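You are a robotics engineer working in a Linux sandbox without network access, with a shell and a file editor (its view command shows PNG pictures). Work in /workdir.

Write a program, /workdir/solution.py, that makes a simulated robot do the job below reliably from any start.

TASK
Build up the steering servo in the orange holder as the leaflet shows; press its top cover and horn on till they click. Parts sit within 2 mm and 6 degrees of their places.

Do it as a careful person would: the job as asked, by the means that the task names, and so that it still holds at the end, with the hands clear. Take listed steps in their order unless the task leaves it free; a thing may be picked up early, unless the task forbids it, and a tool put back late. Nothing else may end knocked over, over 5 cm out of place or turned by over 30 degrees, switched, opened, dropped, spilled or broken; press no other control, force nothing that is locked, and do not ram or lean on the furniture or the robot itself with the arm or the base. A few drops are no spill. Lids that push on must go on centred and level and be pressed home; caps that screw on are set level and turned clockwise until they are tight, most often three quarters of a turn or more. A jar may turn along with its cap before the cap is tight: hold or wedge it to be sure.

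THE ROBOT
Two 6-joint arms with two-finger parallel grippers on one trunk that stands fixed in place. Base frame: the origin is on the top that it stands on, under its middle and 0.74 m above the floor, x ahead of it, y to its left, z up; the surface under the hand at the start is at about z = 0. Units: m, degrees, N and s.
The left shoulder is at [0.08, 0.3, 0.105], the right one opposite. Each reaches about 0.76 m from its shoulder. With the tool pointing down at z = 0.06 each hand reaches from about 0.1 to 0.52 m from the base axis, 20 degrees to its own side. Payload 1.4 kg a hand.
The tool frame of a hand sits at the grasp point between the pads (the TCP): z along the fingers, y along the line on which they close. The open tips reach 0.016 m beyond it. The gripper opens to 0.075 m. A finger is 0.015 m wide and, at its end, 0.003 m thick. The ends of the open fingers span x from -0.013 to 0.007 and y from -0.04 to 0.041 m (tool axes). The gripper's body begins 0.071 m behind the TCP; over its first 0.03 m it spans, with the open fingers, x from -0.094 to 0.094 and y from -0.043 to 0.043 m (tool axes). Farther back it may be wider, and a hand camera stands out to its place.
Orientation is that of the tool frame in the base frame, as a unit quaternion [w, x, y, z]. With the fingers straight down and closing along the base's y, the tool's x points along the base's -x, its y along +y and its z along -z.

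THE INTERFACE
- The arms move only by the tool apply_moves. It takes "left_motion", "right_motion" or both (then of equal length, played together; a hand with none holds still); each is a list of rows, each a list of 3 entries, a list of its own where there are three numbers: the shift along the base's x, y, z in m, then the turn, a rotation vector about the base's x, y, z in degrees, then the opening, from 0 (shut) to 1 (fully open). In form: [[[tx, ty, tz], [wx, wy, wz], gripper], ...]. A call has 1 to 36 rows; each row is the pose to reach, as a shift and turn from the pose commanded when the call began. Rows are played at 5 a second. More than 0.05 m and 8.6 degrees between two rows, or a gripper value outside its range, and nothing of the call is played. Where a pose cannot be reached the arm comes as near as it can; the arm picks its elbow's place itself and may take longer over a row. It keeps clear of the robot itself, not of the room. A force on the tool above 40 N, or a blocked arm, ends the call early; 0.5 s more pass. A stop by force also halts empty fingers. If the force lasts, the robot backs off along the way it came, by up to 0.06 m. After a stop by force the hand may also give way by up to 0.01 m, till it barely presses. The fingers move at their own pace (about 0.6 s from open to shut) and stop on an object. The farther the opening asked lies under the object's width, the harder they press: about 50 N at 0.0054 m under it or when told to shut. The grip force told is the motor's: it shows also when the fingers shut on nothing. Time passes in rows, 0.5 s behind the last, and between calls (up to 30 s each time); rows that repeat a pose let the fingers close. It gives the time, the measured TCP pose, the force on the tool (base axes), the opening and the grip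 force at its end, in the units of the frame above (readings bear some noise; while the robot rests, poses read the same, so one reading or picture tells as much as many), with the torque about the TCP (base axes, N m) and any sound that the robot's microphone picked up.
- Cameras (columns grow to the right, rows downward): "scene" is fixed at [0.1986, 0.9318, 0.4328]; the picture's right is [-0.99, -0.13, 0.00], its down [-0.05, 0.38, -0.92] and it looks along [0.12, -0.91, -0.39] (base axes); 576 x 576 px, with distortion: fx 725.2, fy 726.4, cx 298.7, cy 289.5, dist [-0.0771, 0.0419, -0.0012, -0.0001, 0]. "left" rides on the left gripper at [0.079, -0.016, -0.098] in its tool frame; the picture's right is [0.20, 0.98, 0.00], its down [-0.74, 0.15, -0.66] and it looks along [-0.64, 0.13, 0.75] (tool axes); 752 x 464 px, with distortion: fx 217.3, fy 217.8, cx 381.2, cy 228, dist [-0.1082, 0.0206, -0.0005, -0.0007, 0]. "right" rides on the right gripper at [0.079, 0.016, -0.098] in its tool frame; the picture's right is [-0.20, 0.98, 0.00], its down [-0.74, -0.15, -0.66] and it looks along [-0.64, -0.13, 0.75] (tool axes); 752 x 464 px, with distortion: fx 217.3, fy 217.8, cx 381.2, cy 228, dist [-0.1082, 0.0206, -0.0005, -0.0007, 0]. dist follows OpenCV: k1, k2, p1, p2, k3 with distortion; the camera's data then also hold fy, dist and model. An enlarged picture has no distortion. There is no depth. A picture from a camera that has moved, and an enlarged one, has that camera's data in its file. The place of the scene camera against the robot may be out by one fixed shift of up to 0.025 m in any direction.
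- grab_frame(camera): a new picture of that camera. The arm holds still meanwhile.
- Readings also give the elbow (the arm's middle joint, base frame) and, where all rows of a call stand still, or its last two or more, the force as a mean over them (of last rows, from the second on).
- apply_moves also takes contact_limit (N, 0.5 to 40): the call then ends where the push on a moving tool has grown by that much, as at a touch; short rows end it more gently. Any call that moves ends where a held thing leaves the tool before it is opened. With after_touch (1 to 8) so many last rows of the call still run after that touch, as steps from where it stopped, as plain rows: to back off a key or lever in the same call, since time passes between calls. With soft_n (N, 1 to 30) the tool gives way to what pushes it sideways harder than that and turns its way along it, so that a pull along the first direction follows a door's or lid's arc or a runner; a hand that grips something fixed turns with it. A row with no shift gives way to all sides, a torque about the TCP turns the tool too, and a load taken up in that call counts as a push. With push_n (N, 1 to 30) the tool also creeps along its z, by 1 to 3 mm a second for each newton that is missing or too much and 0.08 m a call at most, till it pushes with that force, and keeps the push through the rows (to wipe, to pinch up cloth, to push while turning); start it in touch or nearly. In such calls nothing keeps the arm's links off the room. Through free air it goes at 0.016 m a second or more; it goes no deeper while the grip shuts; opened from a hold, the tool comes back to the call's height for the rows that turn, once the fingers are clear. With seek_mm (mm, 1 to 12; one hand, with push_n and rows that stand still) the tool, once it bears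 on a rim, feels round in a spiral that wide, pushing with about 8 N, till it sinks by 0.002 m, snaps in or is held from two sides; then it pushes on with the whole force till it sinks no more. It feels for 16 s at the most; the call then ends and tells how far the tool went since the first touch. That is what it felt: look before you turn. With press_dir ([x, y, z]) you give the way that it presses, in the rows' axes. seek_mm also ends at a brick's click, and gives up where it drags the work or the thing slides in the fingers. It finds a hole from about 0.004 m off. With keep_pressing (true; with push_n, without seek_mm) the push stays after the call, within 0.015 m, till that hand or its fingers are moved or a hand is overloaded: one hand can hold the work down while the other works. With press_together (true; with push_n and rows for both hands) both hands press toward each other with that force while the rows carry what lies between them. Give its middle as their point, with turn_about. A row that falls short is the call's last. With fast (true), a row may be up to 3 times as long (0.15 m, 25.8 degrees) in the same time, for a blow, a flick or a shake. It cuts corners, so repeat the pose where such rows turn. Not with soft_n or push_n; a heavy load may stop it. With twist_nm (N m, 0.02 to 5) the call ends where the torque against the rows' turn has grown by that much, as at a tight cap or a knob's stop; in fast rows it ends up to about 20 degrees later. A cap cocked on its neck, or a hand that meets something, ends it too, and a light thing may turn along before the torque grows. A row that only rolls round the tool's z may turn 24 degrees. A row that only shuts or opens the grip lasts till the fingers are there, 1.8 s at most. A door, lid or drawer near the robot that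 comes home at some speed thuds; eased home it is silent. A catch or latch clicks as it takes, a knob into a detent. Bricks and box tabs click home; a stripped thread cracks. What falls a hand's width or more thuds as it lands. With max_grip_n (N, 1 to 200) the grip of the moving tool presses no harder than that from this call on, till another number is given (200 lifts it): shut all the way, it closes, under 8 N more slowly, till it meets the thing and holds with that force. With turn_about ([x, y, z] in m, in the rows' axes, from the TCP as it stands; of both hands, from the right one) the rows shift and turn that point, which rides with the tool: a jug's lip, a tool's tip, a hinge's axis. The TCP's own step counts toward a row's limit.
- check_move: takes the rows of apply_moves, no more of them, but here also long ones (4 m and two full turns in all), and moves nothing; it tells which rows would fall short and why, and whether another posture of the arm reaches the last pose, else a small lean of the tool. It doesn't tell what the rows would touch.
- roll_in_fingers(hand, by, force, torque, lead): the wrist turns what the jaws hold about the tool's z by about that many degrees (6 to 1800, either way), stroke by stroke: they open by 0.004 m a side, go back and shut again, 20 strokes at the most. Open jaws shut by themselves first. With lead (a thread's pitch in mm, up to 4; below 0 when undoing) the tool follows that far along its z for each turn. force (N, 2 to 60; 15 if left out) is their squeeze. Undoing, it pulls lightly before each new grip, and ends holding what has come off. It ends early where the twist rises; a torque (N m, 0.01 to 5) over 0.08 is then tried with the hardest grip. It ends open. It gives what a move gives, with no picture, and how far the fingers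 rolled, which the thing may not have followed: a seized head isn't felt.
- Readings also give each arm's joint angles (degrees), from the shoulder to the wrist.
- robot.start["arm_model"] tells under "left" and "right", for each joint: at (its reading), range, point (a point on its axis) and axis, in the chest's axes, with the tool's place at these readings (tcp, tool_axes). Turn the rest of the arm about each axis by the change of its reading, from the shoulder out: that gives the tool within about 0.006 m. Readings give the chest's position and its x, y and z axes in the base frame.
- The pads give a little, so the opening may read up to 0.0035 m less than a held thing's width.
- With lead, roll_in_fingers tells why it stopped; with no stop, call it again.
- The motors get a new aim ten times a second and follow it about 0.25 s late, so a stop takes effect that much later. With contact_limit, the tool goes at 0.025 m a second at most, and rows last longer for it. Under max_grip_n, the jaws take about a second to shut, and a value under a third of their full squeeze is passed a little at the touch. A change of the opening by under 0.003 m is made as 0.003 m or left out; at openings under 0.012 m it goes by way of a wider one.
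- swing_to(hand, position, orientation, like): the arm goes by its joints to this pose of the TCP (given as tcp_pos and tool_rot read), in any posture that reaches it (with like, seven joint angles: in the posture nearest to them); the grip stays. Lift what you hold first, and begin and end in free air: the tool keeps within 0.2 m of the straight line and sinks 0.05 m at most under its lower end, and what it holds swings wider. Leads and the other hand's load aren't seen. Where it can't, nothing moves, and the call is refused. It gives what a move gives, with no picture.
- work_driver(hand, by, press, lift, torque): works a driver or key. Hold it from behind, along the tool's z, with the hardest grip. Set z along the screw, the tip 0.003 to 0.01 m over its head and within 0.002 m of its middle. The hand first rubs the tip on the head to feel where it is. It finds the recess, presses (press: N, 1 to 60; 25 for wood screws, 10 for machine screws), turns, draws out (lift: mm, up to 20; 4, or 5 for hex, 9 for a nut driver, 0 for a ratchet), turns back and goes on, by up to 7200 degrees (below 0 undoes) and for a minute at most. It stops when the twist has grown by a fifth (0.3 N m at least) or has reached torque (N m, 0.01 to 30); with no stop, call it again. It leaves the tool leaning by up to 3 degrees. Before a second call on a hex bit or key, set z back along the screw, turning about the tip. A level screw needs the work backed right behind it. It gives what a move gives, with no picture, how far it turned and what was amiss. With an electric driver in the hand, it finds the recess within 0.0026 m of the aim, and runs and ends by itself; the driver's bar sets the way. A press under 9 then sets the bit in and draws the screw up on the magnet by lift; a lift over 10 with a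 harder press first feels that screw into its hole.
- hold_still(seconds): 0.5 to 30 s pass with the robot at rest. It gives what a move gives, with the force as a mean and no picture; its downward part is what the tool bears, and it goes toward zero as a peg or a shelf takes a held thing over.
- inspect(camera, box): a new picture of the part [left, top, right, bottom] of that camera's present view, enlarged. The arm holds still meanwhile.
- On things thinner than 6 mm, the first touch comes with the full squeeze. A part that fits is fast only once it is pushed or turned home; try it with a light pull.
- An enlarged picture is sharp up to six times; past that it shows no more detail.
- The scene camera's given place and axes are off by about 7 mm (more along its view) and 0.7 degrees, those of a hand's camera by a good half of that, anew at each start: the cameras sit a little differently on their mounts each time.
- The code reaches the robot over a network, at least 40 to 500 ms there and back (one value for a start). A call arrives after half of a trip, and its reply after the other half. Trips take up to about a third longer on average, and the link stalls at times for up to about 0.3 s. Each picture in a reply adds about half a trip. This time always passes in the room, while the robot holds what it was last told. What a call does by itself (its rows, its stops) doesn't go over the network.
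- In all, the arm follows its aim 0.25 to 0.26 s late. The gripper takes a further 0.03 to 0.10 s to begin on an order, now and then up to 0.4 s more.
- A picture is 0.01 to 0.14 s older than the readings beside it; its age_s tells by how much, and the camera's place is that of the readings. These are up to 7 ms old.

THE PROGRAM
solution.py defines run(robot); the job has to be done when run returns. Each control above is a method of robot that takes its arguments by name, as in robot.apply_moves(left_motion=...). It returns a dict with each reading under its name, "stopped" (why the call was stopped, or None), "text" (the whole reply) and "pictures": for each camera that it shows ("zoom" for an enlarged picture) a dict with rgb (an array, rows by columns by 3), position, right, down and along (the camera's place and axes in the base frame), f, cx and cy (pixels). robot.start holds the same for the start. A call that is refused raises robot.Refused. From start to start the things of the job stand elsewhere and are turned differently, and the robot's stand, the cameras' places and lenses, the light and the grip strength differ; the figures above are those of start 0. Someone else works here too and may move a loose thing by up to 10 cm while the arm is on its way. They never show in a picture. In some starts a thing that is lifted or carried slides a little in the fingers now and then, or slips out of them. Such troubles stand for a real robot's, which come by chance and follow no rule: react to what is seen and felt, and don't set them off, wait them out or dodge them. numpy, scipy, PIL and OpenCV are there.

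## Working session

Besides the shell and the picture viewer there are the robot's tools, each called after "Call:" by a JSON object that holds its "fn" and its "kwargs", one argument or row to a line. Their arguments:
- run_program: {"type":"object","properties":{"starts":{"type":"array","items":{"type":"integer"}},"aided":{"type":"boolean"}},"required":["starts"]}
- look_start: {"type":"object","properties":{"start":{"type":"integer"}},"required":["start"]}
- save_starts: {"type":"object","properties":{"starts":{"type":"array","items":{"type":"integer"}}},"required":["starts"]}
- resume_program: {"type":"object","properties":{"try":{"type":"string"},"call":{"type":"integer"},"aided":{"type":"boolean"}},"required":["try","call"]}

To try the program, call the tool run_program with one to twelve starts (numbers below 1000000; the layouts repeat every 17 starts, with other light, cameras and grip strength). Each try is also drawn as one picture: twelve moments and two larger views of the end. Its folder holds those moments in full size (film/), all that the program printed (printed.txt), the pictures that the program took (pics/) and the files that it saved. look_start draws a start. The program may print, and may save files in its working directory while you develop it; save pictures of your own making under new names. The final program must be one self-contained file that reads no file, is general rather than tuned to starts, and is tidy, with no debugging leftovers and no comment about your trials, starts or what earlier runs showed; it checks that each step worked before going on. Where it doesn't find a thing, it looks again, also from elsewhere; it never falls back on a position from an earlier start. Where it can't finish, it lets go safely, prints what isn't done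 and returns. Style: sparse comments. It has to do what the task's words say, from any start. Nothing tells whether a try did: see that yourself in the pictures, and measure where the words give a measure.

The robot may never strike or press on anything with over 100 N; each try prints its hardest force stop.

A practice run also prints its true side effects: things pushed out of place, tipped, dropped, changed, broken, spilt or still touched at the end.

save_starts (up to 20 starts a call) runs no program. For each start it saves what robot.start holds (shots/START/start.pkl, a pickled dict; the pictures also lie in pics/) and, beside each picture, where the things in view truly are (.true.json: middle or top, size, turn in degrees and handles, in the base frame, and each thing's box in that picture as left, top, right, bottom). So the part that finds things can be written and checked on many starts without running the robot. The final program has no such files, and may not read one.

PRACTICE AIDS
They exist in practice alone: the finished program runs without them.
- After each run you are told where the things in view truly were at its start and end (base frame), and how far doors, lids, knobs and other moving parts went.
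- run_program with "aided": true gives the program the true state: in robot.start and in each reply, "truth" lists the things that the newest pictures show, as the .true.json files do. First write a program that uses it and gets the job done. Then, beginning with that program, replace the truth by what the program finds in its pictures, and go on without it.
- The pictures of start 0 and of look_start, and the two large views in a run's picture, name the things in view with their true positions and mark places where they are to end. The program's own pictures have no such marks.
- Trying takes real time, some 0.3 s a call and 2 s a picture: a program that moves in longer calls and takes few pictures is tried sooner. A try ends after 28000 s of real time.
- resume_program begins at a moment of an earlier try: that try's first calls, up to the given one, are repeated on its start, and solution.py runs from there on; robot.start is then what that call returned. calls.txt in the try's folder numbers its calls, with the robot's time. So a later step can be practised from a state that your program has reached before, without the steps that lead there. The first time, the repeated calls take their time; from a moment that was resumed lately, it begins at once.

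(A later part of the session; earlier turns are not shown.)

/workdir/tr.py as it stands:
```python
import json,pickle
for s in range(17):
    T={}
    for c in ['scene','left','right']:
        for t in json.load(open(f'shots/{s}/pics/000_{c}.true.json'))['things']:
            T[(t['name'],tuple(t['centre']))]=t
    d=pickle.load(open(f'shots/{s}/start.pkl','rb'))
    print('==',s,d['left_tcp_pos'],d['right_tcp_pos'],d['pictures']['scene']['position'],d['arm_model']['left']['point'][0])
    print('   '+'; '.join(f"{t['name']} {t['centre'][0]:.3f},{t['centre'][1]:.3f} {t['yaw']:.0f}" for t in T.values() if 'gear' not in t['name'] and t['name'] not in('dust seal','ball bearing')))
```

View /workdir/start0/pics/000_scene.png

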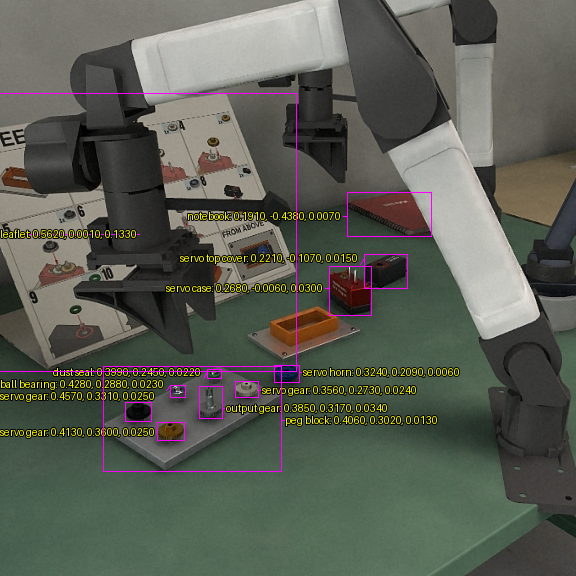

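```bash
cd /workdir && ls runs runs/011_start0 | head -60 && cat runs/011_start0/printed.txt && python3 tr.py
```

```text
runs:
002_start12
003_start12
004_start0
005_start0
006_start1
007_start1
008_start0
009_start0
009_start1
009_start2
009_start3
009_start4
009_start5
009_start6
009_start7
009_start8
010_start0
010_start2
010_start6
011_start0

runs/011_start0:
calls.txt
f001.jpg
f001.pkl
f002.jpg
f002.pkl
f003.jpg
f003.pkl
f004.jpg
f004.pkl
f005.jpg
f005.pkl
f006.jpg
f006.pkl
f007.jpg
f007.pkl
f008.jpg
f008.pkl
f009.jpg
f009.pkl
f010.jpg
f010.pkl
f011.jpg
f011.pkl
f012.jpg
f012.pkl
f013.jpg
f013.pkl
f014.jpg
f014.pkl
f015.jpg
f015.pkl
f016.jpg
f016.pkl
f017.jpg
f017.pkl
f018.jpg
f018.pkl
  f001 l holder ok q=0.97 n=444 (330.3,89.3,11.7 yaw 46.1 tilt 3.6) fix 9.8/3.5 [frame:1.00 plate:0.99 rim:0.92 screws:0.93]
  f002 l peg block ok q=0.99 n=192 (393.7,304.6,-0.3 yaw -122.4 tilt 0.5) fix 0.5/0.3 [slab:0.99]
  f003 l case ok q=0.82 n=191 (263.9,-4.8,-0.2 yaw 123.9 tilt 0.6) fix 0.2/0.2 [body:0.95 foot:0.57 motor:1.00 pins:0.72]
  f004 l top cover ok q=0.94 n=292 (218.3,-108.4,0.6 yaw 56.2 tilt 0.3) fix 0.2/0.1 [body:0.92 ring:0.97]
  f005 l horn ok q=0.98 n=183 (318.5,211.0,-2.3 yaw 21.3 tilt 0.2) fix 0.6/0.1 [bore:1.00 disc:0.96 holes:1.00]
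  f006 l holder ok q=0.99 n=444 (309.7,98.0,-1.0 yaw 45.9 tilt 0.1) fix 1.7/0.2 [frame:1.00 plate:1.00 rim:0.99 screws:0.92]
ink [np.float64(0.0004464285714285714), np.float64(0.26796875)]
== case
plan case 7.9 left [ 10.   303.99  46.14]
  f007 l case ok q=0.97 n=179 (258.5,-7.5,1.1 yaw 124.2 tilt 0.7) fix 1.0/0.2 [body:1.00 foot:0.96 motor:1.00 pins:0.83]
  f008 l case ok q=0.96 n=270 (257.3,-7.1,0.5 yaw 124.1 tilt 0.5) fix 0.6/0.3 [body:1.00 foot:0.95 motor:1.00 pins:0.77]
  miss [ -6.66   0.57 -23.35  -0.01  -0.15   0.33]
  f009 l case ok q=0.94 n=258 (257.0,-6.9,-0.1 yaw 123.9 tilt 0.3) fix 0.2/0.1 [body:0.99 foot:1.00 motor:1.00 pins:0.67]
  miss [ 1.06 -0.03  0.7  -0.17 -0.07 -0.02]
  gap 31.4 39.2
  load f010 0.88 202 [-0.17  0.2   2.5   0.18  0.15 -0.11] [ 5.08 -0.19 36.45] body:1.00 foot:0.85 motor:1.00 pins:0.59 31.4
  load f011 0.78 176 [-0.19  0.01 -0.12  0.1   0.19  0.19] [ 4.91 -0.21 36.6 ] body:0.87 foot:0.96 motor:0.95 pins:0.36 31.4
  f012 l holder ok q=0.92 n=306 (311.2,100.7,-0.4 yaw -134.1 tilt 0.2) fix 2.5/0.4 [frame:1.00 plate:1.00 rim:0.67 screws:0.92]
  f013 l holder ok q=0.89 n=337 (307.0,98.7,0.1 yaw -134.1 tilt 0.2) fix 1.5/0.2 [frame:1.00 plate:1.00 rim:0.53 screws:0.84]
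  at [-0.1  -0.17 25.27 -0.45 -0.02 -0.01] mouth 18.0 load -0.7 [-0.1 -0.7 -1. ]
  f014 l holder ok q=0.92 n=340 (308.7,99.2,0.5 yaw -133.7 tilt 0.3) fix 0.5/0.2 [frame:1.00 plate:1.00 rim:0.72 screws:0.74]
  at [-0.2  -0.09 15.04 -0.02 -0.05 -0.02] mouth 18.0 load -1.8 [-0.5 -0.7 -1.1]
  f015 l holder ok q=0.93 n=339 (308.4,98.4,0.1 yaw -133.9 tilt 0.3) fix 0.6/0.1 [frame:1.00 plate:1.00 rim:0.75 screws:0.71]
  at [ 0.06  0.33 10.34 -0.06 -0.12 -0.1 ] mouth 18.0 load -0.5 [ 0.3  0.1 -0.3]
  f016 l holder ok q=0.94 n=315 (308.3,98.7,0.1 yaw -133.9 tilt 0.1) fix 0.3/0.0 [frame:1.00 plate:1.00 rim:0.75 screws:0.75]
  at [ 0.04 -0.35  3.49 -0.03 -0.11  0.3 ] mouth 18.0 load -0.0 [ 0.1 -0.1 -0.8]
  f017 l holder ok q=0.94 n=308 (308.3,98.9,-0.0 yaw -133.9 tilt 0.1) fix 0.2/0.0 [frame:1.00 plate:1.00 rim:0.76 screws:0.75]
  at [ 0.01  0.42  0.42 -0.05 -0.12  0.08] mouth 18.0 load 1.4 [ 0.4 -1.1  1.2]
  load f018 0.59 132 [-1.01 -0.4  -0.56 -0.42 -0.02  0.15] [ 4.01  0.19 37.32] body:0.86 foot:0.02 motor:1.00 pins:0.37 31.4
  f019 l holder ok q=0.79 n=399 (308.8,99.3,-0.2 yaw -133.9 tilt 0.1) fix 0.5/0.1 [frame:0.80 plate:0.91 rim:0.60 screws:0.74]
  set f020 0.94 [-0.66  0.11 -0.07 -0.25  0.01  0.09] body:1.00 motor:1.00 pins:0.74
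== white gear
plan white gear 8.6 left [   0.     -5.04 -148.86]
  f021 l peg block ok q=0.97 n=153 (392.1,307.0,-0.6 yaw -122.3 tilt 0.6) fix 0.8/0.3 [slab:0.97]
  f022 l white gear ok q=0.99 n=172 (342.3,276.5,19.7 yaw -122.3 tilt 0.4) fix 0.2/0.0 [bore:1.00 teeth:0.99]
  miss [ -1.12   1.06 -22.42   0.07  -0.53  -0.13]
  f023 l white gear ok q=0.98 n=171 (341.9,275.2,19.5 yaw -122.5 tilt 0.3) fix 0.3/0.1 [bore:1.00 teeth:0.97]
  miss [-0.48  1.45 -0.71  0.02  0.23 -0.11]
  f024 l white gear ok q=0.98 n=171 (341.7,274.9,20.0 yaw -122.5 tilt 0.3) fix 0.0/0.1 [bore:1.00 teeth:0.97]
  miss [-0.71  0.57 -0.7   0.04  0.06 -0.11]
  gap 20.7 18.4
  load f025 0.81 93 [-0.81  1.88  2.52  1.86 -3.2  -0.28] [ 0.66 -0.16 13.19] bore:0.83 teeth:0.80 20.7
  load f026 0.85 98 [-0.12  0.11 -0.24 -0.21 -0.06 -0.05] [ 0.5  -0.12 13.43] bore:0.44 teeth:0.93 20.7
  f027 l holder ok q=0.99 n=418 (309.3,98.1,1.9 yaw -134.0 tilt 0.5) fix 1.7/0.5 [frame:1.00 plate:1.00 rim:0.99 screws:0.94]
  f028 l holder ok q=0.97 n=441 (308.2,98.9,-0.3 yaw -133.8 tilt 0.3) fix 0.5/0.2 [frame:1.00 plate:0.99 rim:0.99 screws:0.80]
  at [ 0.11  0.61 30.41 -0.31 -0.26  0.  ] mouth 21.0 load 1.1 [0.7 0.2 0.1]
  f029 l holder ok q=0.97 n=434 (308.7,99.3,-0.0 yaw -133.6 tilt 0.2) fix 0.6/0.2 [frame:1.00 plate:0.99 rim:0.99 screws:0.78]
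  at [-1.88 -0.57 23.37 -0.01 -0.21  0.  ] mouth 21.0 load 1.4 [ 0.3 -0.1  0.4]
  f030 l holder ok q=0.97 n=425 (308.6,98.9,0.3 yaw -133.8 tilt 0.1) fix 0.3/0.0 [frame:1.00 plate:1.00 rim:0.98 screws:0.73]
  at [ 0.57 -0.3  20.41 -0.04 -0.01 -0.  ] mouth 21.0 load -1.0 [ 0.4 -0.3 -0.1]
  f031 l holder ok q=0.97 n=423 (308.4,98.4,-0.1 yaw -133.9 tilt 0.2) fix 0.4/0.1 [frame:1.00 plate:0.99 rim:0.98 screws:0.78]
  at [ 0.98  0.17 20.97 -0.03 -0.07  0.  ] mouth 21.0 load -3.1 [ 0.3 -1.4 -0.5]
  f032 l holder ok q=0.97 n=427 (308.6,99.0,0.1 yaw -133.8 tilt 0.1) fix 0.2/0.0 [frame:1.00 plate:0.99 rim:0.99 screws:0.76]
  at [ 0.15 -0.65 24.43 -0.03 -0.07  0.  ] mouth 21.0 load -1.6 [ 0.7  0.  -0.3]
  f033 l holder ok q=0.97 n=433 (308.3,98.9,0.0 yaw -133.8 tilt 0.0) fix 0.2/0.0 [frame:1.00 plate:0.99 rim:0.98 screws:0.76]
  at [-0.7   0.07 24.09  0.35  0.27  0.  ] mouth 21.0 load -0.5 [-0.2  0.5  0.3]
  f034 l holder ok q=0.97 n=427 (308.3,98.3,0.0 yaw -134.0 tilt 0.1) fix 0.5/0.1 [frame:1.00 plate:1.00 rim:0.98 screws:0.76]
  at [ 0.27 -0.4  23.62 -0.02  0.28 -0.  ] mouth 21.0 load 0.2 [-0.7  0.5 -0.5]
  f035 l holder ok q=0.98 n=430 (308.4,98.6,-0.0 yaw -134.0 tilt 0.1) fix 0.3/0.1 [frame:1.00 plate:1.00 rim:1.00 screws:0.76]
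  at [ 0.79 -0.13 22.94 -0.03 -0.17  0.  ] mouth 21.0 load 0.1 [-0.2  0.7 -0.7]
  f036 l holder ok q=0.97 n=426 (308.5,98.8,0.0 yaw -133.9 tilt 0.1) fix 0.1/0.0 [frame:1.00 plate:1.00 rim:0.98 screws:0.75]
  at [ 0.51 -0.36 23.02 -0.03 -0.16 -0.  ] mouth 21.0 load 0.1 [-0.7  0.9 -1. ]
  f037 l holder ok q=0.97 n=435 (308.4,98.9,-0.1 yaw -133.8 tilt 0.1) fix 0.1/0.0 [frame:1.00 plate:1.00 rim:1.00 screws:0.74]
  at [-0.38  0.61 23.    0.04 -0.04  0.  ] mouth 21.0 load 0.0 [ 0.2 -0.1  1. ]
  f038 l holder ok q=0.98 n=436 (308.8,99.2,-0.0 yaw -133.8 tilt 0.1) fix 0.5/0.0 [frame:1.00 plate:1.00 rim:1.00 screws:0.74]
  at [-0.36  0.64 23.03  0.05 -0.04  0.  ] mouth 21.0 load 0.0 [ 0.  -0.3 -0.9]
  f039 l holder ok q=0.97 n=434 (309.1,99.3,-0.0 yaw -133.8 tilt 0.0) fix 0.7/0.0 [frame:1.00 plate:1.00 rim:0.99 screws:0.74]
  at [-0.45  0.55 23.08  0.06 -0.04  0.  ] mouth 21.0 load 0.0 [-0.5  0.1  1. ]
  f040 l holder ok q=0.97 n=433 (308.5,98.8,0.0 yaw -133.8 tilt 0.1) fix 0.0/0.0 [frame:1.00 plate:1.00 rim:0.96 screws:0.74]
  at [-0.45  0.53 23.08  0.06 -0.05  0.  ] mouth 21.0 load 0.1 [0.1 0.9 0. ]
  f041 l holder ok q=0.97 n=434 (308.6,99.2,-0.0 yaw -133.8 tilt 0.1) fix 0.4/0.0 [frame:1.00 plate:1.00 rim:0.99 screws:0.74]
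  at [-0.52  0.48 23.1   0.05 -0.05  0.  ] mouth 21.0 load 0.2 [ 0.5  0.  -0.7]
  f042 l holder ok q=0.97 n=421 (308.2,98.5,0.0 yaw -133.8 tilt 0.1) fix 0.5/0.1 [frame:1.00 plate:1.00 rim:0.98 screws:0.74]
  at [-0.06 -1.11 21.89 -0.02  0.27 -0.  ] mouth 21.0 load -0.9 [ 0.5 -0.7  1.9]
  f043 l holder ok q=0.97 n=423 (307.9,98.3,0.3 yaw -133.9 tilt 0.1) fix 0.9/0.0 [frame:1.00 plate:1.00 rim:0.98 screws:0.75]
  at [ 0.28 -0.68 22.45 -0.03  0.16  0.  ] mouth 21.0 load -1.1 [0.8 0.3 0.7]
  f044 l holder ok q=0.98 n=434 (308.5,98.7,-0.2 yaw -134.0 tilt 0.1) fix 0.2/0.1 [frame:1.00 plate:1.00 rim:1.00 screws:0.79]
  at [ 0.9   0.12 23.28  0.06 -0.27  0.  ] mouth 21.0 load -1.0 [-1.   0.4  0.1]
  f045 l holder ok q=0.97 n=429 (308.3,98.6,0.1 yaw -133.9 tilt 0.1) fix 0.3/0.0 [frame:1.00 plate:1.00 rim:1.00 screws:0.75]
  at [ 0.16 -0.65 23.82 -0.17  0.13  0.  ] mouth 21.0 load -0.1 [-1.2  0.8 -0.4]
  f046 l holder ok q=0.97 n=427 (308.5,98.7,0.1 yaw -133.9 tilt 0.1) fix 0.1/0.0 [frame:1.00 plate:1.00 rim:0.96 screws:0.75]
  at [ 0.07 -0.67 23.54 -0.18  0.12 -0.  ] mouth 21.0 load 0.6 [ 0.7 -0.7  0.8]
  f047 l holder ok q=0.98 n=438 (308.9,99.0,0.1 yaw -133.8 tilt 0.1) fix 0.4/0.0 [frame:1.00 plate:1.00 rim:0.99 screws:0.77]
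  at [-0.11  1.18 21.63 -0.14  0.    0.  ] mouth 21.0 load -0.7 [ 0.3 -0.1 -0.2]
  f048 l holder ok q=0.97 n=468 (309.1,99.9,-0.1 yaw -133.8 tilt 0.0) fix 1.2/0.1 [frame:1.00 plate:1.00 rim:0.95 screws:0.78]
  at [-0.75  1.66 22.64  0.35  0.02 -0.  ] mouth 21.0 load -1.2 [-0.9  0.1 -0.4]
  f049 l holder ok q=0.98 n=436 (308.9,99.1,-0.2 yaw -133.7 tilt 0.1) fix 0.4/0.1 [frame:1.00 plate:1.00 rim:0.99 screws:0.76]
  at [-1.27  0.07 23.39 -0.07 -0.06  0.  ] mouth 21.0 load -1.0 [-0.5  0.1 -0.4]
  f050 l holder ok q=0.97 n=430 (308.6,98.9,0.1 yaw -133.8 tilt 0.0) fix 0.0/0.0 [frame:1.00 plate:0.99 rim:1.00 screws:0.76]
  at [-0.81 -0.4  23.44 -0.06 -0.05  0.  ] mouth 21.0 load -0.5 [-0.1  0.1 -0.5]
  f051 l holder ok q=0.97 n=425 (308.5,99.0,0.2 yaw -133.9 tilt 0.0) fix 0.2/0.0 [frame:1.00 plate:1.00 rim:0.98 screws:0.75]
  at [ 0.97 -0.68 22.65 -0.01 -0.14  0.  ] mouth 21.0 load -0.8 [ 0.5 -1.9  0.6]
  f052 l holder ok q=0.97 n=421 (307.9,98.0,0.1 yaw -134.0 tilt 0.0) fix 1.0/0.1 [frame:1.00 plate:1.00 rim:1.00 screws:0.75]
  at [ 0.98 -0.64 22.63 -0.03 -0.16  0.  ] mouth 21.0 load -1.1 [ 0.4 -0.3 -0.1]
  load f053 0.79 91 [-0.1   0.1  -0.16  0.04  0.19 -0.14] [ 0.37 -0.09 13.59] bore:0.44 teeth:0.86 20.7
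  f054 l holder ok q=0.97 n=467 (308.5,98.6,-0.2 yaw -134.0 tilt 0.1) fix 0.4/0.1 [frame:1.00 plate:0.99 rim:0.99 screws:0.78]
  set f055 0.88 [-0.58  0.43  1.46 -0.08 -0.1   5.2 ] bore:0.67 teeth:0.90
== brass gear
plan brass gear 8.0 left [   0.    -79.22 -148.86]
  f056 l peg block ok q=1.00 n=154 (393.2,308.5,-1.6 yaw -122.5 tilt 0.6) fix 1.2/0.4 [slab:1.00]
  f057 l brass gear ok q=0.92 n=170 (399.1,364.1,19.5 yaw -122.5 tilt 0.5) fix 0.4/0.1 [bore:1.00 teeth:0.91]
  miss [  0.01   0.48 -24.26  -0.3   -0.17   0.21]
  f058 l brass gear ok q=0.95 n=177 (398.7,364.9,20.0 yaw -122.2 tilt 0.4) fix 0.0/0.1 [bore:0.96 teeth:0.95]
  miss [ 0.3   0.32  0.75  0.02 -0.21 -0.27]
  gap 21.8 19.4
  load f059 0.8 101 [-0.01  0.04  1.65 -0.11  0.36 -0.02] [ 1.73  0.03 12.59] bore:0.29 teeth:0.92 21.8
  load f060 0.79 100 [-0.03 -0.04  0.11 -0.09  0.02  0.  ] [ 1.78  0.02 12.48] bore:0.12 teeth:0.95 21.8
  f061 l holder ok q=0.98 n=451 (308.6,98.5,1.3 yaw -133.9 tilt 0.4) fix 1.3/0.3 [frame:1.00 plate:0.99 rim:0.95 screws:0.94]
  f062 l holder ok q=0.97 n=523 (308.6,99.2,0.1 yaw -133.7 tilt 0.4) fix 0.7/0.3 [frame:1.00 plate:0.99 rim:0.96 screws:0.81]
  at [-0.77  1.41 25.37 -0.06 -0.13  0.  ] mouth 16.5 load 1.0 [ 1.  -0.7  1. ]
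  f063 l holder ok q=0.97 n=507 (308.5,99.1,0.2 yaw -133.8 tilt 0.2) fix 0.3/0.1 [frame:1.00 plate:1.00 rim:0.97 screws:0.78]
  at [ 0.84 -0.27 16.67 -0.26 -0.33  0.  ] mouth 16.5 load -0.7 [ 0.5 -0.5 -0.1]
  f064 l holder ok q=0.97 n=506 (308.7,98.7,0.2 yaw -133.8 tilt 0.1) fix 0.3/0.0 [frame:1.00 plate:0.99 rim:0.97 screws:0.78]
  at [ 0.48 -0.   17.11 -0.09  0.04  0.  ] mouth 16.5 load -2.0 [0.3 0.4 0.5]
  f065 l holder ok q=0.96 n=506 (308.6,98.7,0.0 yaw -133.8 tilt 0.1) fix 0.1/0.0 [frame:1.00 plate:0.99 rim:0.96 screws:0.75]
  at [ 0.03  0.36 18.49 -0.06  0.18  0.  ] mouth 16.5 load -2.0 [-0.3  0.5 -1.2]
  f066 l holder ok q=0.96 n=500 (308.5,98.9,0.0 yaw -133.8 tilt 0.1) fix 0.0/0.0 [frame:1.00 plate:1.00 rim:0.94 screws:0.71]
  at [ 0.01  0.39 18.49 -0.09  0.17 -0.  ] mouth 16.5 load -2.0 [0.1 0.6 0.1]
  f067 l holder ok q=0.97 n=508 (308.6,99.2,0.1 yaw -133.8 tilt 0.1) fix 0.3/0.0 [frame:1.00 plate:0.99 rim:0.96 screws:0.78]
  at [ 0.05 -0.1  18.68 -0.12  0.03  0.  ] mouth 16.5 load -1.8 [ 0.5 -1.3 -0.6]
  f068 l holder ok q=0.97 n=507 (308.5,98.7,-0.0 yaw -133.9 tilt 0.0) fix 0.1/0.0 [frame:1.00 plate:1.00 rim:0.96 screws:0.79]
  at [-0.76 -0.02 16.92  0.19  0.18  0.  ] mouth 16.5 load 0.1 [ 0.3 -0.2  0. ]
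  f069 l holder ok q=0.96 n=475 (307.4,98.3,-0.3 yaw -134.0 tilt 0.1) fix 1.2/0.1 [frame:1.00 plate:0.99 rim:0.95 screws:0.76]
  at [-0.24 -0.03 15.11  0.35 -0.08  0.  ] mouth 16.5 load 0.1 [-1.9  2.4 -0.9]
  f070 l holder ok q=0.96 n=501 (309.1,98.7,0.1 yaw -133.9 tilt 0.1) fix 0.5/0.1 [frame:1.00 plate:0.99 rim:0.94 screws:0.76]
  at [-0.39  0.1  13.81  0.38  0.02 -0.  ] mouth 16.5 load 2.6 [ 0.5 -0.3  0.3]
  f071 l holder ok q=0.96 n=484 (308.2,98.5,0.1 yaw -133.9 tilt 0.0) fix 0.5/0.0 [frame:1.00 plate:1.00 rim:0.95 screws:0.70]
  at [-0.21 -0.02  4.13 -0.17  0.13 -0.  ] mouth 16.5 load 1.3 [-1.   0.3 -0.1]
  f072 l holder ok q=0.96 n=486 (308.7,99.3,-0.5 yaw -133.7 tilt 0.1) fix 0.7/0.1 [frame:1.00 plate:1.00 rim:0.95 screws:0.67]
  at [-0.49  0.05  3.5  -0.09  0.17  0.  ] mouth 16.5 load 5.4 [-0.2 -0.9  4.2]
  load f073 0.81 104 [ 0.17  0.21 -0.33  0.25 -0.2   0.03] [ 1.51  0.06 12.82] bore:0.50 teeth:0.88 21.8
  f074 l holder ok q=0.97 n=525 (309.0,99.2,0.5 yaw -133.8 tilt 0.2) fix 0.5/0.1 [frame:1.00 plate:1.00 rim:0.95 screws:0.76]
  set f075 0.78 [ 0.38  0.    1.31 -0.13  0.19  3.44] bore:0.05 teeth:0.87
== black gear
plan black gear 6.7 left [10.    5.59 31.14]
  f076 l peg block ok q=1.00 n=227 (392.4,305.9,-2.5 yaw -122.4 tilt 0.5) fix 2.2/0.4 [slab:1.00]
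  f077 l black gear ok q=0.89 n=147 (442.5,333.7,20.5 yaw -122.6 tilt 0.5) fix 0.4/0.1 [bore:1.00 teeth:0.87]
  miss [ -3.7    1.99 -19.96   0.09  -0.01   0.23]
  f078 l black gear ok q=0.88 n=135 (442.5,333.3,19.6 yaw -122.5 tilt 0.4) fix 0.2/0.1 [bore:1.00 teeth:0.86]
  miss [-0.49  0.03 -3.16  0.09 -0.3  -0.23]
  f079 l black gear ok q=0.90 n=140 (442.3,333.4,19.9 yaw -122.5 tilt 0.5) fix 0.1/0.1 [bore:1.00 teeth:0.89]
  miss [-0.21 -0.54 -1.23 -0.2  -0.15 -0.09]
  f080 l black gear ok q=0.88 n=136 (442.3,333.9,20.1 yaw -122.4 tilt 0.2) fix 0.0/0.0 [bore:1.00 teeth:0.87]
  miss [ 0.65 -0.53  1.64 -0.08  0.17 -0.21]
  gap 21.8 19.4
  load f081 0.87 81 [ 0.21 -0.25 -0.28 -0.11 -0.19  0.93] [ 2.57 -0.01 13.94] bore:1.00 teeth:0.84 21.8
  load f082 0.83 77 [-0.1   0.11 -0.13 -0.08  0.14  0.03] [ 2.45  0.   14.1 ] bore:1.00 teeth:0.79 21.8
  f083 l holder ok q=0.93 n=417 (308.8,97.8,0.5 yaw -133.9 tilt 0.3) fix 0.7/0.3 [frame:1.00 plate:0.99 rim:0.76 screws:0.94]
  f084 l holder ok q=0.97 n=499 (308.3,98.5,0.5 yaw -133.8 tilt 0.1) fix 0.6/0.1 [frame:1.00 plate:1.00 rim:0.88 screws:0.92]
  at [-0.3   0.06 19.3  -0.29  0.16 -0.  ] mouth 12.0 load -0.3 [0.  0.4 0. ]
  f085 l holder ok q=0.96 n=431 (308.3,99.0,0.0 yaw -134.0 tilt 0.1) fix 0.2/0.1 [frame:1.00 plate:1.00 rim:0.79 screws:0.92]
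  at [ 0.24 -0.43 10.94  0.05 -0.34  0.  ] mouth 12.0 load 0.2 [ 0.3 -1.  -0.4]
  f086 l holder ok q=0.96 n=432 (308.2,98.6,-0.0 yaw -133.8 tilt 0.1) fix 0.4/0.1 [frame:1.00 plate:1.00 rim:0.79 screws:0.92]
  at [ 0.33 -0.46 10.85  0.14 -0.1  -0.  ] mouth 12.0 load 0.6 [-0.5 -0.5 -1.1]
  f087 l holder ok q=0.97 n=429 (308.9,99.3,0.2 yaw -133.9 tilt 0.1) fix 0.6/0.1 [frame:1.00 plate:1.00 rim:0.83 screws:0.94]
  at [ 0.39 -0.54 10.27 -0.23  0.1   0.  ] mouth 12.0 load 0.4 [-0.7  0.1 -0.7]
  f088 l holder ok q=0.96 n=420 (308.8,99.2,-0.1 yaw -133.7 tilt 0.0) fix 0.4/0.1 [frame:1.00 plate:1.00 rim:0.78 screws:0.92]
  at [ 0.46 -0.31  4.72 -0.18 -0.02  0.  ] mouth 12.0 load 0.8 [ 0.3  0.7 -0.4]
  f089 l holder ok q=0.96 n=421 (308.8,98.9,-0.3 yaw -133.8 tilt 0.1) fix 0.3/0.0 [frame:1.00 plate:1.00 rim:0.82 screws:0.92]
  at [ 0.44 -0.18  0.67 -0.03 -0.17  0.  ] mouth 12.0 load 2.3 [0.1 0.4 1.6]
  f090 l holder ok q=0.95 n=421 (308.5,99.0,-0.1 yaw -133.8 tilt 0.0) fix 0.2/0.0 [frame:1.00 plate:1.00 rim:0.80 screws:0.88]
  at [ 0.49 -0.15  0.66 -0.02 -0.17 -0.  ] mouth 12.0 load 3.9 [ 0.4 -1.3  2.4]
  load f091 0.76 71 [ 0.13 -0.15  0.18  0.06  0.    0.07] [ 2.61 -0.01 13.88] bore:0.53 teeth:0.82 21.8
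  f092 l holder ok q=0.97 n=497 (308.5,98.7,0.2 yaw -133.8 tilt 0.1) fix 0.2/0.0 [frame:1.00 plate:1.00 rim:0.89 screws:0.90]
  set f093 0.78 [ 0.75  0.21  1.17 -0.09 -0.08  2.8 ] bore:0.06 teeth:0.86
== output gear
plan output gear 8.8 left [   0.    -41.48 -148.86]
  f094 l peg block ok q=1.00 n=254 (391.8,307.3,-0.6 yaw -122.4 tilt 0.3) fix 0.5/0.2 [slab:1.00]
  f095 l output gear ok q=0.96 n=135 (370.0,320.2,19.7 yaw -122.5 tilt 0.5) fix 0.1/0.1 [bore:1.00 teeth:0.95]
  miss [ -1.61   0.24 -24.03  -0.21  -0.09  -0.1 ]
  f096 l output gear ok q=0.96 n=136 (369.8,320.4,20.2 yaw -122.5 tilt 0.4) fix 0.2/0.1 [bore:1.00 teeth:0.96]
  miss [-0.25 -0.33  0.01 -0.31 -0.22 -0.11]
  gap 20.7 18.1
  load f097 0.96 75 [ 0.08  0.47  2.04 -0.04  0.32  0.26] [ 1.82  0.01 13.44] bore:1.00 teeth:0.95 20.7
  load f098 0.95 75 [ 0.01  0.1  -0.18 -0.02  0.02  0.03] [ 1.72  0.01 13.62] bore:1.00 teeth:0.94 20.7
  f099 l holder ok q=0.98 n=449 (309.1,98.3,0.7 yaw -134.0 tilt 0.4) fix 0.7/0.4 [frame:1.00 plate:0.99 rim:0.95 screws:0.96]
  f100 l holder ok q=0.97 n=519 (308.2,98.3,0.4 yaw -133.8 tilt 0.4) fix 0.5/0.2 [frame:1.00 plate:1.00 rim:0.95 screws:0.80]
  at [-0.75 -0.77 16.16 -0.2  -0.13  0.  ] mouth 7.5 load 1.0 [ 1.6  0.  -0.1]
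  f101 l holder ok q=0.96 n=508 (308.2,98.8,0.1 yaw -133.8 tilt 0.2) fix 0.3/0.1 [frame:1.00 plate:1.00 rim:0.97 screws:0.73]
  at [-0.07 -0.55  8.65 -0.22 -0.1   0.  ] mouth 7.5 load 0.2 [0.1 0.2 1. ]
  f102 l holder ok q=0.96 n=515 (309.5,99.6,0.3 yaw -133.7 tilt 0.1) fix 1.2/0.1 [frame:1.00 plate:1.00 rim:0.97 screws:0.73]
  at [ 1.24  0.26  7.88 -0.   -0.23  0.  ] mouth 7.5 load -1.2 [-1.7  1.9 -1.8]
  f103 l holder ok q=0.96 n=515 (308.1,98.7,-0.1 yaw -133.7 tilt 0.2) fix 0.3/0.1 [frame:1.00 plate:0.99 rim:0.96 screws:0.78]
  at [-0.16  0.87  9.65  0.24 -0.1   0.  ] mouth 7.5 load -1.1 [-0.2  0.1 -0.5]
  f104 l holder ok q=0.96 n=511 (308.5,98.7,0.2 yaw -133.9 tilt 0.1) fix 0.2/0.0 [frame:1.00 plate:0.99 rim:0.96 screws:0.77]
  at [-0.13  0.18  9.83 -0.14 -0.07  0.  ] mouth 7.5 load -0.7 [ 0.  -0.8  0.1]
  f105 l holder ok q=0.96 n=508 (308.5,98.7,-0.1 yaw -133.9 tilt 0.1) fix 0.1/0.0 [frame:1.00 plate:1.00 rim:0.94 screws:0.77]
  at [-0.88  0.17  7.04 -0.11  0.27  0.  ] mouth 7.5 load 0.3 [ 0.3 -1.4  0.3]
  f106 l holder ok q=0.96 n=511 (309.1,99.6,0.1 yaw -133.8 tilt 0.1) fix 0.9/0.1 [frame:1.00 plate:1.00 rim:0.95 screws:0.77]
  at [-0.15  0.15  5.02 -0.09  0.24  0.  ] mouth 7.5 load -0.6 [ 0.7 -1.4 -0.8]
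  f107 l holder ok q=0.96 n=496 (308.2,98.6,-0.1 yaw -133.7 tilt 0.1) fix 0.4/0.1 [frame:1.00 plate:0.99 rim:0.95 screws:0.73]
  at [-0.18 -0.02  1.25  0.24  0.19 -0.  ] mouth 7.5 load 1.7 [ 0.  -0.4  1.1]
  f108 l holder ok q=0.96 n=497 (308.2,98.3,-0.2 yaw -133.9 tilt 0.0) fix 0.6/0.1 [frame:1.00 plate:0.99 rim:0.96 screws:0.76]
  at [-0.31 -0.01  1.13  0.08  0.15  0.  ] mouth 7.5 load 3.7 [-0.3 -0.5  2.9]
  load f109 0.85 67 [-0.02 -0.19  0.23  0.08  0.02  0.08] [ 1.91 -0.   13.39] bore:1.00 teeth:0.82 20.7
  f110 l holder ok q=0.95 n=517 (308.2,98.8,0.2 yaw -134.0 tilt 0.1) fix 0.4/0.1 [frame:1.00 plate:0.96 rim:0.94 screws:0.77]
  set f111 0.85 [-0.31  0.35  1.68 -0.25  0.11  6.14] bore:1.00 teeth:0.84
== ball bearing
plan ball bearing 8.4 left [   0.   -106.13 -148.86]
  f112 l peg block ok q=1.00 n=192 (393.0,307.5,-1.8 yaw -122.4 tilt 0.2) fix 1.6/0.3 [slab:1.00]
  f113 l ball bearing ok q=0.75 n=149 (415.2,292.8,19.7 yaw -121.5 tilt 0.1) fix 0.1/0.1 [inner:1.00 outer:0.97 race:0.43]
  miss [ -0.19   0.83 -23.92  -0.55  -0.14   0.13]
  f114 l ball bearing ok q=0.75 n=167 (414.9,291.5,19.2 yaw -119.3 tilt 0.1) fix 0.3/0.0 [inner:1.00 outer:0.94 race:0.45]
  miss [ 1.38 -0.89 -0.31  0.3   0.2   0.06]
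  f115 l ball bearing ok q=0.74 n=163 (414.7,290.9,19.7 yaw -118.4 tilt 0.2) fix 0.1/0.0 [inner:0.98 outer:0.93 race:0.46]
  miss [ 1.73 -0.34  0.11  0.2   0.14  0.15]
  f116 l ball bearing ok q=0.74 n=167 (414.9,290.7,19.8 yaw -118.1 tilt 0.1) fix 0.0/0.0 [inner:1.00 outer:0.92 race:0.44]
  miss [ 0.75  1.03  0.76 -0.27 -0.17 -0.44]
  gap 14.8 19.0
  load f117 0.73 127 [ 0.11  0.07 -0.29  0.   -0.36 -0.16] [ 2.82  0.05 14.37] inner:0.84 outer:0.88 race:0.46 14.8
  load f118 0.7 122 [ 0.44  0.18 -0.62  0.2  -0.56 -1.58] [ 2.35  0.14 14.99] inner:0.84 outer:0.78 race:0.45 14.8
  f119 l holder ok q=0.98 n=445 (308.9,98.5,1.5 yaw -134.0 tilt 0.2) fix 1.4/0.2 [frame:1.00 plate:1.00 rim:0.93 screws:0.96]
  f120 l holder ok q=0.97 n=535 (308.5,99.4,0.1 yaw -133.7 tilt 0.3) fix 0.7/0.2 [frame:1.00 plate:1.00 rim:0.95 screws:0.80]
  at [-0.3   1.17 28.87  0.12 -0.34  0.  ] mouth 20.0 load 1.1 [-0.1  0.1  0.2]
  f121 l holder ok q=0.96 n=524 (308.1,98.2,0.5 yaw -134.0 tilt 0.2) fix 0.7/0.1 [frame:1.00 plate:1.00 rim:0.94 screws:0.80]
  at [-0.23 -0.89 20.61 -0.42  0.09  0.  ] mouth 20.0 load -0.0 [ 1.   0.4 -0.1]
  f122 l holder ok q=0.97 n=529 (308.8,98.8,0.0 yaw -133.9 tilt 0.0) fix 0.2/0.0 [frame:1.00 plate:1.00 rim:0.96 screws:0.80]
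  at [-0.22  0.04 20.92 -0.09  0.3  -0.  ] mouth 20.0 load -1.1 [ 0.2 -1.1  0.9]
  f123 l holder ok q=0.97 n=528 (308.8,99.1,0.0 yaw -134.0 tilt 0.1) fix 0.3/0.1 [frame:1.00 plate:0.99 rim:0.96 screws:0.79]
  at [-0.07  0.1  19.08 -0.01  0.29  0.  ] mouth 20.0 load 0.5 [ 1.1  1.  -0.3]
  f124 l holder ok q=0.97 n=530 (308.8,99.4,-0.3 yaw -133.6 tilt 0.1) fix 0.6/0.2 [frame:1.00 plate:1.00 rim:0.95 screws:0.79]
  at [ 0.6   1.11 15.14  0.2   0.05  0.  ] mouth 20.0 load 1.6 [-0.1 -0.3  0.3]
  f125 l holder ok q=0.96 n=531 (308.3,99.2,0.2 yaw -133.7 tilt 0.2) fix 0.4/0.1 [frame:1.00 plate:1.00 rim:0.95 screws:0.79]
  at [ 0.6   0.94  6.82 -0.01 -0.11  0.  ] mouth 20.0 load 0.7 [-0.5 -0.8 -0.2]
  f126 l holder ok q=0.96 n=522 (308.8,98.6,0.0 yaw -133.9 tilt 0.1) fix 0.3/0.0 [frame:1.00 plate:1.00 rim:0.95 screws:0.79]
  at [0.21 0.14 0.89 0.08 0.09 0.  ] mouth 20.0 load 0.8 [-0.5 -0.7  1.1]
  f127 l holder ok q=0.97 n=526 (308.6,98.7,-0.1 yaw -133.9 tilt 0.2) fix 0.1/0.1 [frame:1.00 plate:1.00 rim:0.96 screws:0.82]
  at [0.18 0.1  0.81 0.14 0.08 0.  ] mouth 20.0 load 2.6 [-0.4 -1.   2.3]
  f128 l holder ok q=0.97 n=524 (308.5,99.2,-0.3 yaw -133.8 tilt 0.1) fix 0.4/0.0 [frame:1.00 plate:1.00 rim:0.95 screws:0.79]
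  at [ 0.02  0.27  0.76  0.03 -0.02  0.  ] mouth 20.0 load 4.1 [-3.4  1.4 -0.2]
  load f129 0.44 78 [ 0.07  0.02 -0.08 -0.25  0.14 -0.18] [ 2.28  0.14 15.07] inner:0.54 outer:0.52 race:0.25 14.8
Traceback (most recent call last):
  File "solution.py", line 1007, in run
    job.place(*job.take(part))
    ~~~~~~~~~^^^^^^^^^^^^^^^^^
  File "solution.py", line 983, in place
    self.check_load(arm)
    ~~~~~~~~~~~~~~~^^^^^
  File "solution.py", line 949, in check_load
    raise Trouble(f'the {part.name} is not in the fingers')
<run_path>.Trouble: the ball bearing is not in the fingers
== 0 [0.3976, 0.2973, 0.1105] [0.3062, -0.2977, 0.1259] [0.1986 0.9318 0.4328] [0.06, 0.3, -0.0409]
   servo case 0.268,-0.006 123; servo top cover 0.221,-0.107 56; servo horn 0.324,0.209 -69; peg block 0.406,0.302 -123; notebook 0.191,-0.438 -143; leaflet 0.562,0.001 -126
== 1 [0.3983, 0.297, 0.113] [0.3095, -0.2977, 0.1839] [0.3508 0.9767 0.3191] [0.06, 0.3, -0.0409]
   servo case 0.358,0.303 70; servo top cover 0.178,0.117 -44; servo horn 0.464,0.093 -31; peg block 0.492,0.250 -109; notebook 0.191,-0.438 -143; leaflet 0.496,-0.098 -132
== 2 [0.3964, 0.297, 0.114] [0.3977, -0.2972, 0.1209] [-0.3369  0.3455  0.6589] [0.06, 0.3, -0.0409]
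   servo case 0.416,-0.355 -92; servo top cover 0.260,-0.313 149; servo horn 0.331,-0.232 -75; parts bin 0.605,0.315 -86; leaflet 0.579,-0.127 -81; peg block 0.181,0.024 -125; thumb nut 0.320,0.665 -90; notebook 0.595,-0.625 -98; thumb nut 0.270,0.665 -90; white body shell 0.605,0.671 90
== 3 [0.3976, 0.2971, 0.1237] [0.3049, -0.2978, 0.1269] [-0.2492  0.1734  0.7701] [0.06, 0.3, -0.0409]
   servo case 0.303,-0.019 35; servo top cover 0.180,0.179 107; servo horn 0.185,-0.043 -156; peg block 0.477,0.245 -130; notebook 0.191,-0.438 -143; leaflet 0.521,-0.047 -140
== 4 [0.3951, 0.297, 0.1148] [0.3883, -0.2204, 0.1207] [0.4906 1.4242 1.1102] [0.06, 0.3, -0.0409]
   servo case 0.207,0.192 15; servo top cover 0.172,-0.079 51; servo horn 0.298,0.036 21; peg block 0.515,0.309 -144; notebook 0.226,-0.403 -143; leaflet 0.543,0.045 -126
== 5 [0.3975, 0.297, 0.1246] [0.3056, -0.3, 0.1262] [-0.6847 -0.1814  0.7788] [0.06, 0.3, -0.0409]
   servo case 0.271,0.162 -113; servo top cover 0.171,-0.094 84; servo horn 0.275,0.046 101; notebook 0.262,-0.368 -143; peg block 0.541,0.271 -132; leaflet 0.465,-0.055 -132
== 6 [0.2043, 0.6218, 0.1174] [0.3076, -0.297, 0.1242] [0.3954 0.7956 0.8839] [0.06, 0.3, -0.0409]
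   servo case 0.129,-0.008 -47; servo top cover 0.418,0.073 28; servo horn 0.273,-0.001 103; notebook 0.262,-0.368 -143; leaflet 0.501,-0.047 -134
== 7 [0.3955, 0.2971, 0.1193] [0.3057, -0.2974, 0.1259] [-0.3247 -0.1958  0.6633] [0.06, 0.3, -0.0409]
   servo case 0.125,0.073 -23; servo top cover 0.285,0.264 10; servo horn 0.283,0.143 -164; peg block 0.475,0.355 -155; notebook 0.226,-0.403 -143; leaflet 0.500,0.014 -117
== 8 [0.3979, 0.2973, 0.1019] [0.3979, -0.2973, 0.1205] [-0.2811 -0.3915  0.6676] [0.06, 0.3, -0.0409]
   servo case 0.208,-0.164 -57; servo top cover 0.199,0.052 -50; servo horn 0.122,-0.047 -65; peg block 0.336,0.330 -116; leaflet 0.548,0.182 -95; notebook 0.595,-0.325 -98; parts bin 0.605,0.615 -86
== 9 [0.1879, 0.6277, 0.1134] [0.3878, -0.2208, 0.1217] [0.516  0.801  0.8187] [0.06, 0.3, -0.0409]
   servo case 0.201,0.176 -179; servo top cover 0.254,-0.100 72; servo horn 0.350,0.073 66; notebook 0.262,-0.368 -143; leaflet 0.635,0.088 -132
== 10 [0.3961, 0.2968, 0.1134] [0.3886, -0.2202, 0.1204] [-0.1479 -0.0874  0.8169] [0.06, 0.3, -0.0409]
   servo case 0.241,0.071 -163; servo top cover 0.311,-0.068 -10; servo horn 0.139,0.055 -147; peg block 0.398,0.368 -155; notebook 0.262,-0.368 -143; leaflet 0.596,0.083 -115
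== 11 [0.3967, 0.2969, 0.1186] [0.3056, -0.2972, 0.1259] [-0.3302  0.1041  0.7495] [0.06, 0.3, -0.0409]
   servo case 0.194,0.109 -138; servo top cover 0.226,0.024 118; servo horn 0.093,0.000 -55; peg block 0.448,0.246 -170; notebook 0.191,-0.438 -143; leaflet 0.516,-0.032 -134
== 12 [0.3973, 0.2965, 0.1075] [0.3091, -0.2974, 0.1809] [-0.1996 -0.1573  0.8379] [0.06, 0.3, -0.0409]
   servo case 0.170,0.169 114; servo top cover 0.209,-0.010 -173; servo horn 0.395,0.058 -177; peg block 0.458,0.224 -109; notebook 0.191,-0.438 -143; leaflet 0.501,-0.100 -132
== 13 [0.1883, 0.6279, 0.1177] [0.3067, -0.297, 0.1255] [-0.2988  0.2589  0.8864] [0.06, 0.3, -0.0409]
   servo case 0.176,0.180 -169; servo top cover 0.509,0.156 63; servo horn 0.199,-0.004 -51; notebook 0.262,-0.368 -143; leaflet 0.555,-0.034 -141
== 14 [0.3962, 0.2968, 0.1206] [0.3895, -0.2206, 0.1268] [0.8522 1.115  0.4585] [0.06, 0.3, -0.0409]
   servo case 0.160,0.072 -50; servo top cover 0.115,-0.106 -124; servo horn 0.084,-0.009 39; peg block 0.330,0.273 -109; leaflet 0.527,-0.020 -149; notebook 0.191,-0.438 -143
== 15 [0.3985, 0.297, 0.1124] [0.3079, -0.2972, 0.1818] [-0.2971 -0.2389  0.6517] [0.06, 0.3, -0.0409]
   servo case 0.219,0.034 -107; servo top cover 0.171,0.088 34; servo horn 0.177,-0.143 24; peg block 0.443,0.273 -101; notebook 0.191,-0.438 -143; leaflet 0.495,-0.102 -133
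== 16 [0.3984, 0.2967, 0.113] [0.3884, -0.2206, 0.1209] [-0.5038  0.0555  1.0514] [0.06, 0.3, -0.0409]
   servo case 0.203,0.141 75; servo top cover 0.153,-0.072 -144; servo horn 0.274,-0.250 157; peg block 0.383,0.204 -127; leaflet 0.472,-0.025 -143; notebook 0.120,-0.509 -143; parts bin 0.792,0.148 -131
```

```bash
cd /workdir && ls -la pics | head -60; tail -30 runs/011_start0/calls.txt; ls runs/011_start0/film
```

```text
total 15936
drwxr-xr-x 2 agent agent    4096 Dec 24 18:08 .
drwxr-xr-x 8 agent agent    4096 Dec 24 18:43 ..
-rw-r--r-- 1 agent agent 1489974 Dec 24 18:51 a.png
-rw-r--r-- 1 agent agent  571934 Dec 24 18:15 b.png
-rw-r--r-- 1 agent agent 2591595 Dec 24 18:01 leaf0.png
-rw-r--r-- 1 agent agent 2523556 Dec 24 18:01 leaf1.png
-rw-r--r-- 1 agent agent 1479576 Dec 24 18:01 leaf2.png
-rw-r--r-- 1 agent agent 4034636 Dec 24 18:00 scenes0.png
-rw-r--r-- 1 agent agent 3600502 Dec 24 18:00 scenes1.png
253 259.1 s inspect
254 260.3 s apply_moves
255 260.5 s inspect
256 261.7 s apply_moves
257 264.1 s apply_moves
258 265.8 s apply_moves
259 267.6 s apply_moves
260 267.8 s inspect
261 270.7 s apply_moves
262 270.9 s inspect
263 271.2 s inspect
264 272.7 s apply_moves
265 272.8 s inspect
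266 274.6 s apply_moves
267 274.8 s inspect
268 276.0 s apply_moves
269 276.2 s inspect
270 277.6 s apply_moves
271 277.8 s inspect
272 279.4 s apply_moves
273 279.5 s inspect
274 281.4 s apply_moves
275 281.5 s inspect
276 283.3 s apply_moves
277 283.5 s inspect
278 284.7 s apply_moves
279 284.9 s inspect
280 286.2 s apply_moves
281 286.3 s inspect
282 286.6 s inspect
00_0s.png
01_18s.png
02_40s.png
03_58s.png
04_75s.png
05_94s.png
06_117s.png
07_140s.png
08_165s.png
09_196s.png
10_244s.png
11_287s.png
```

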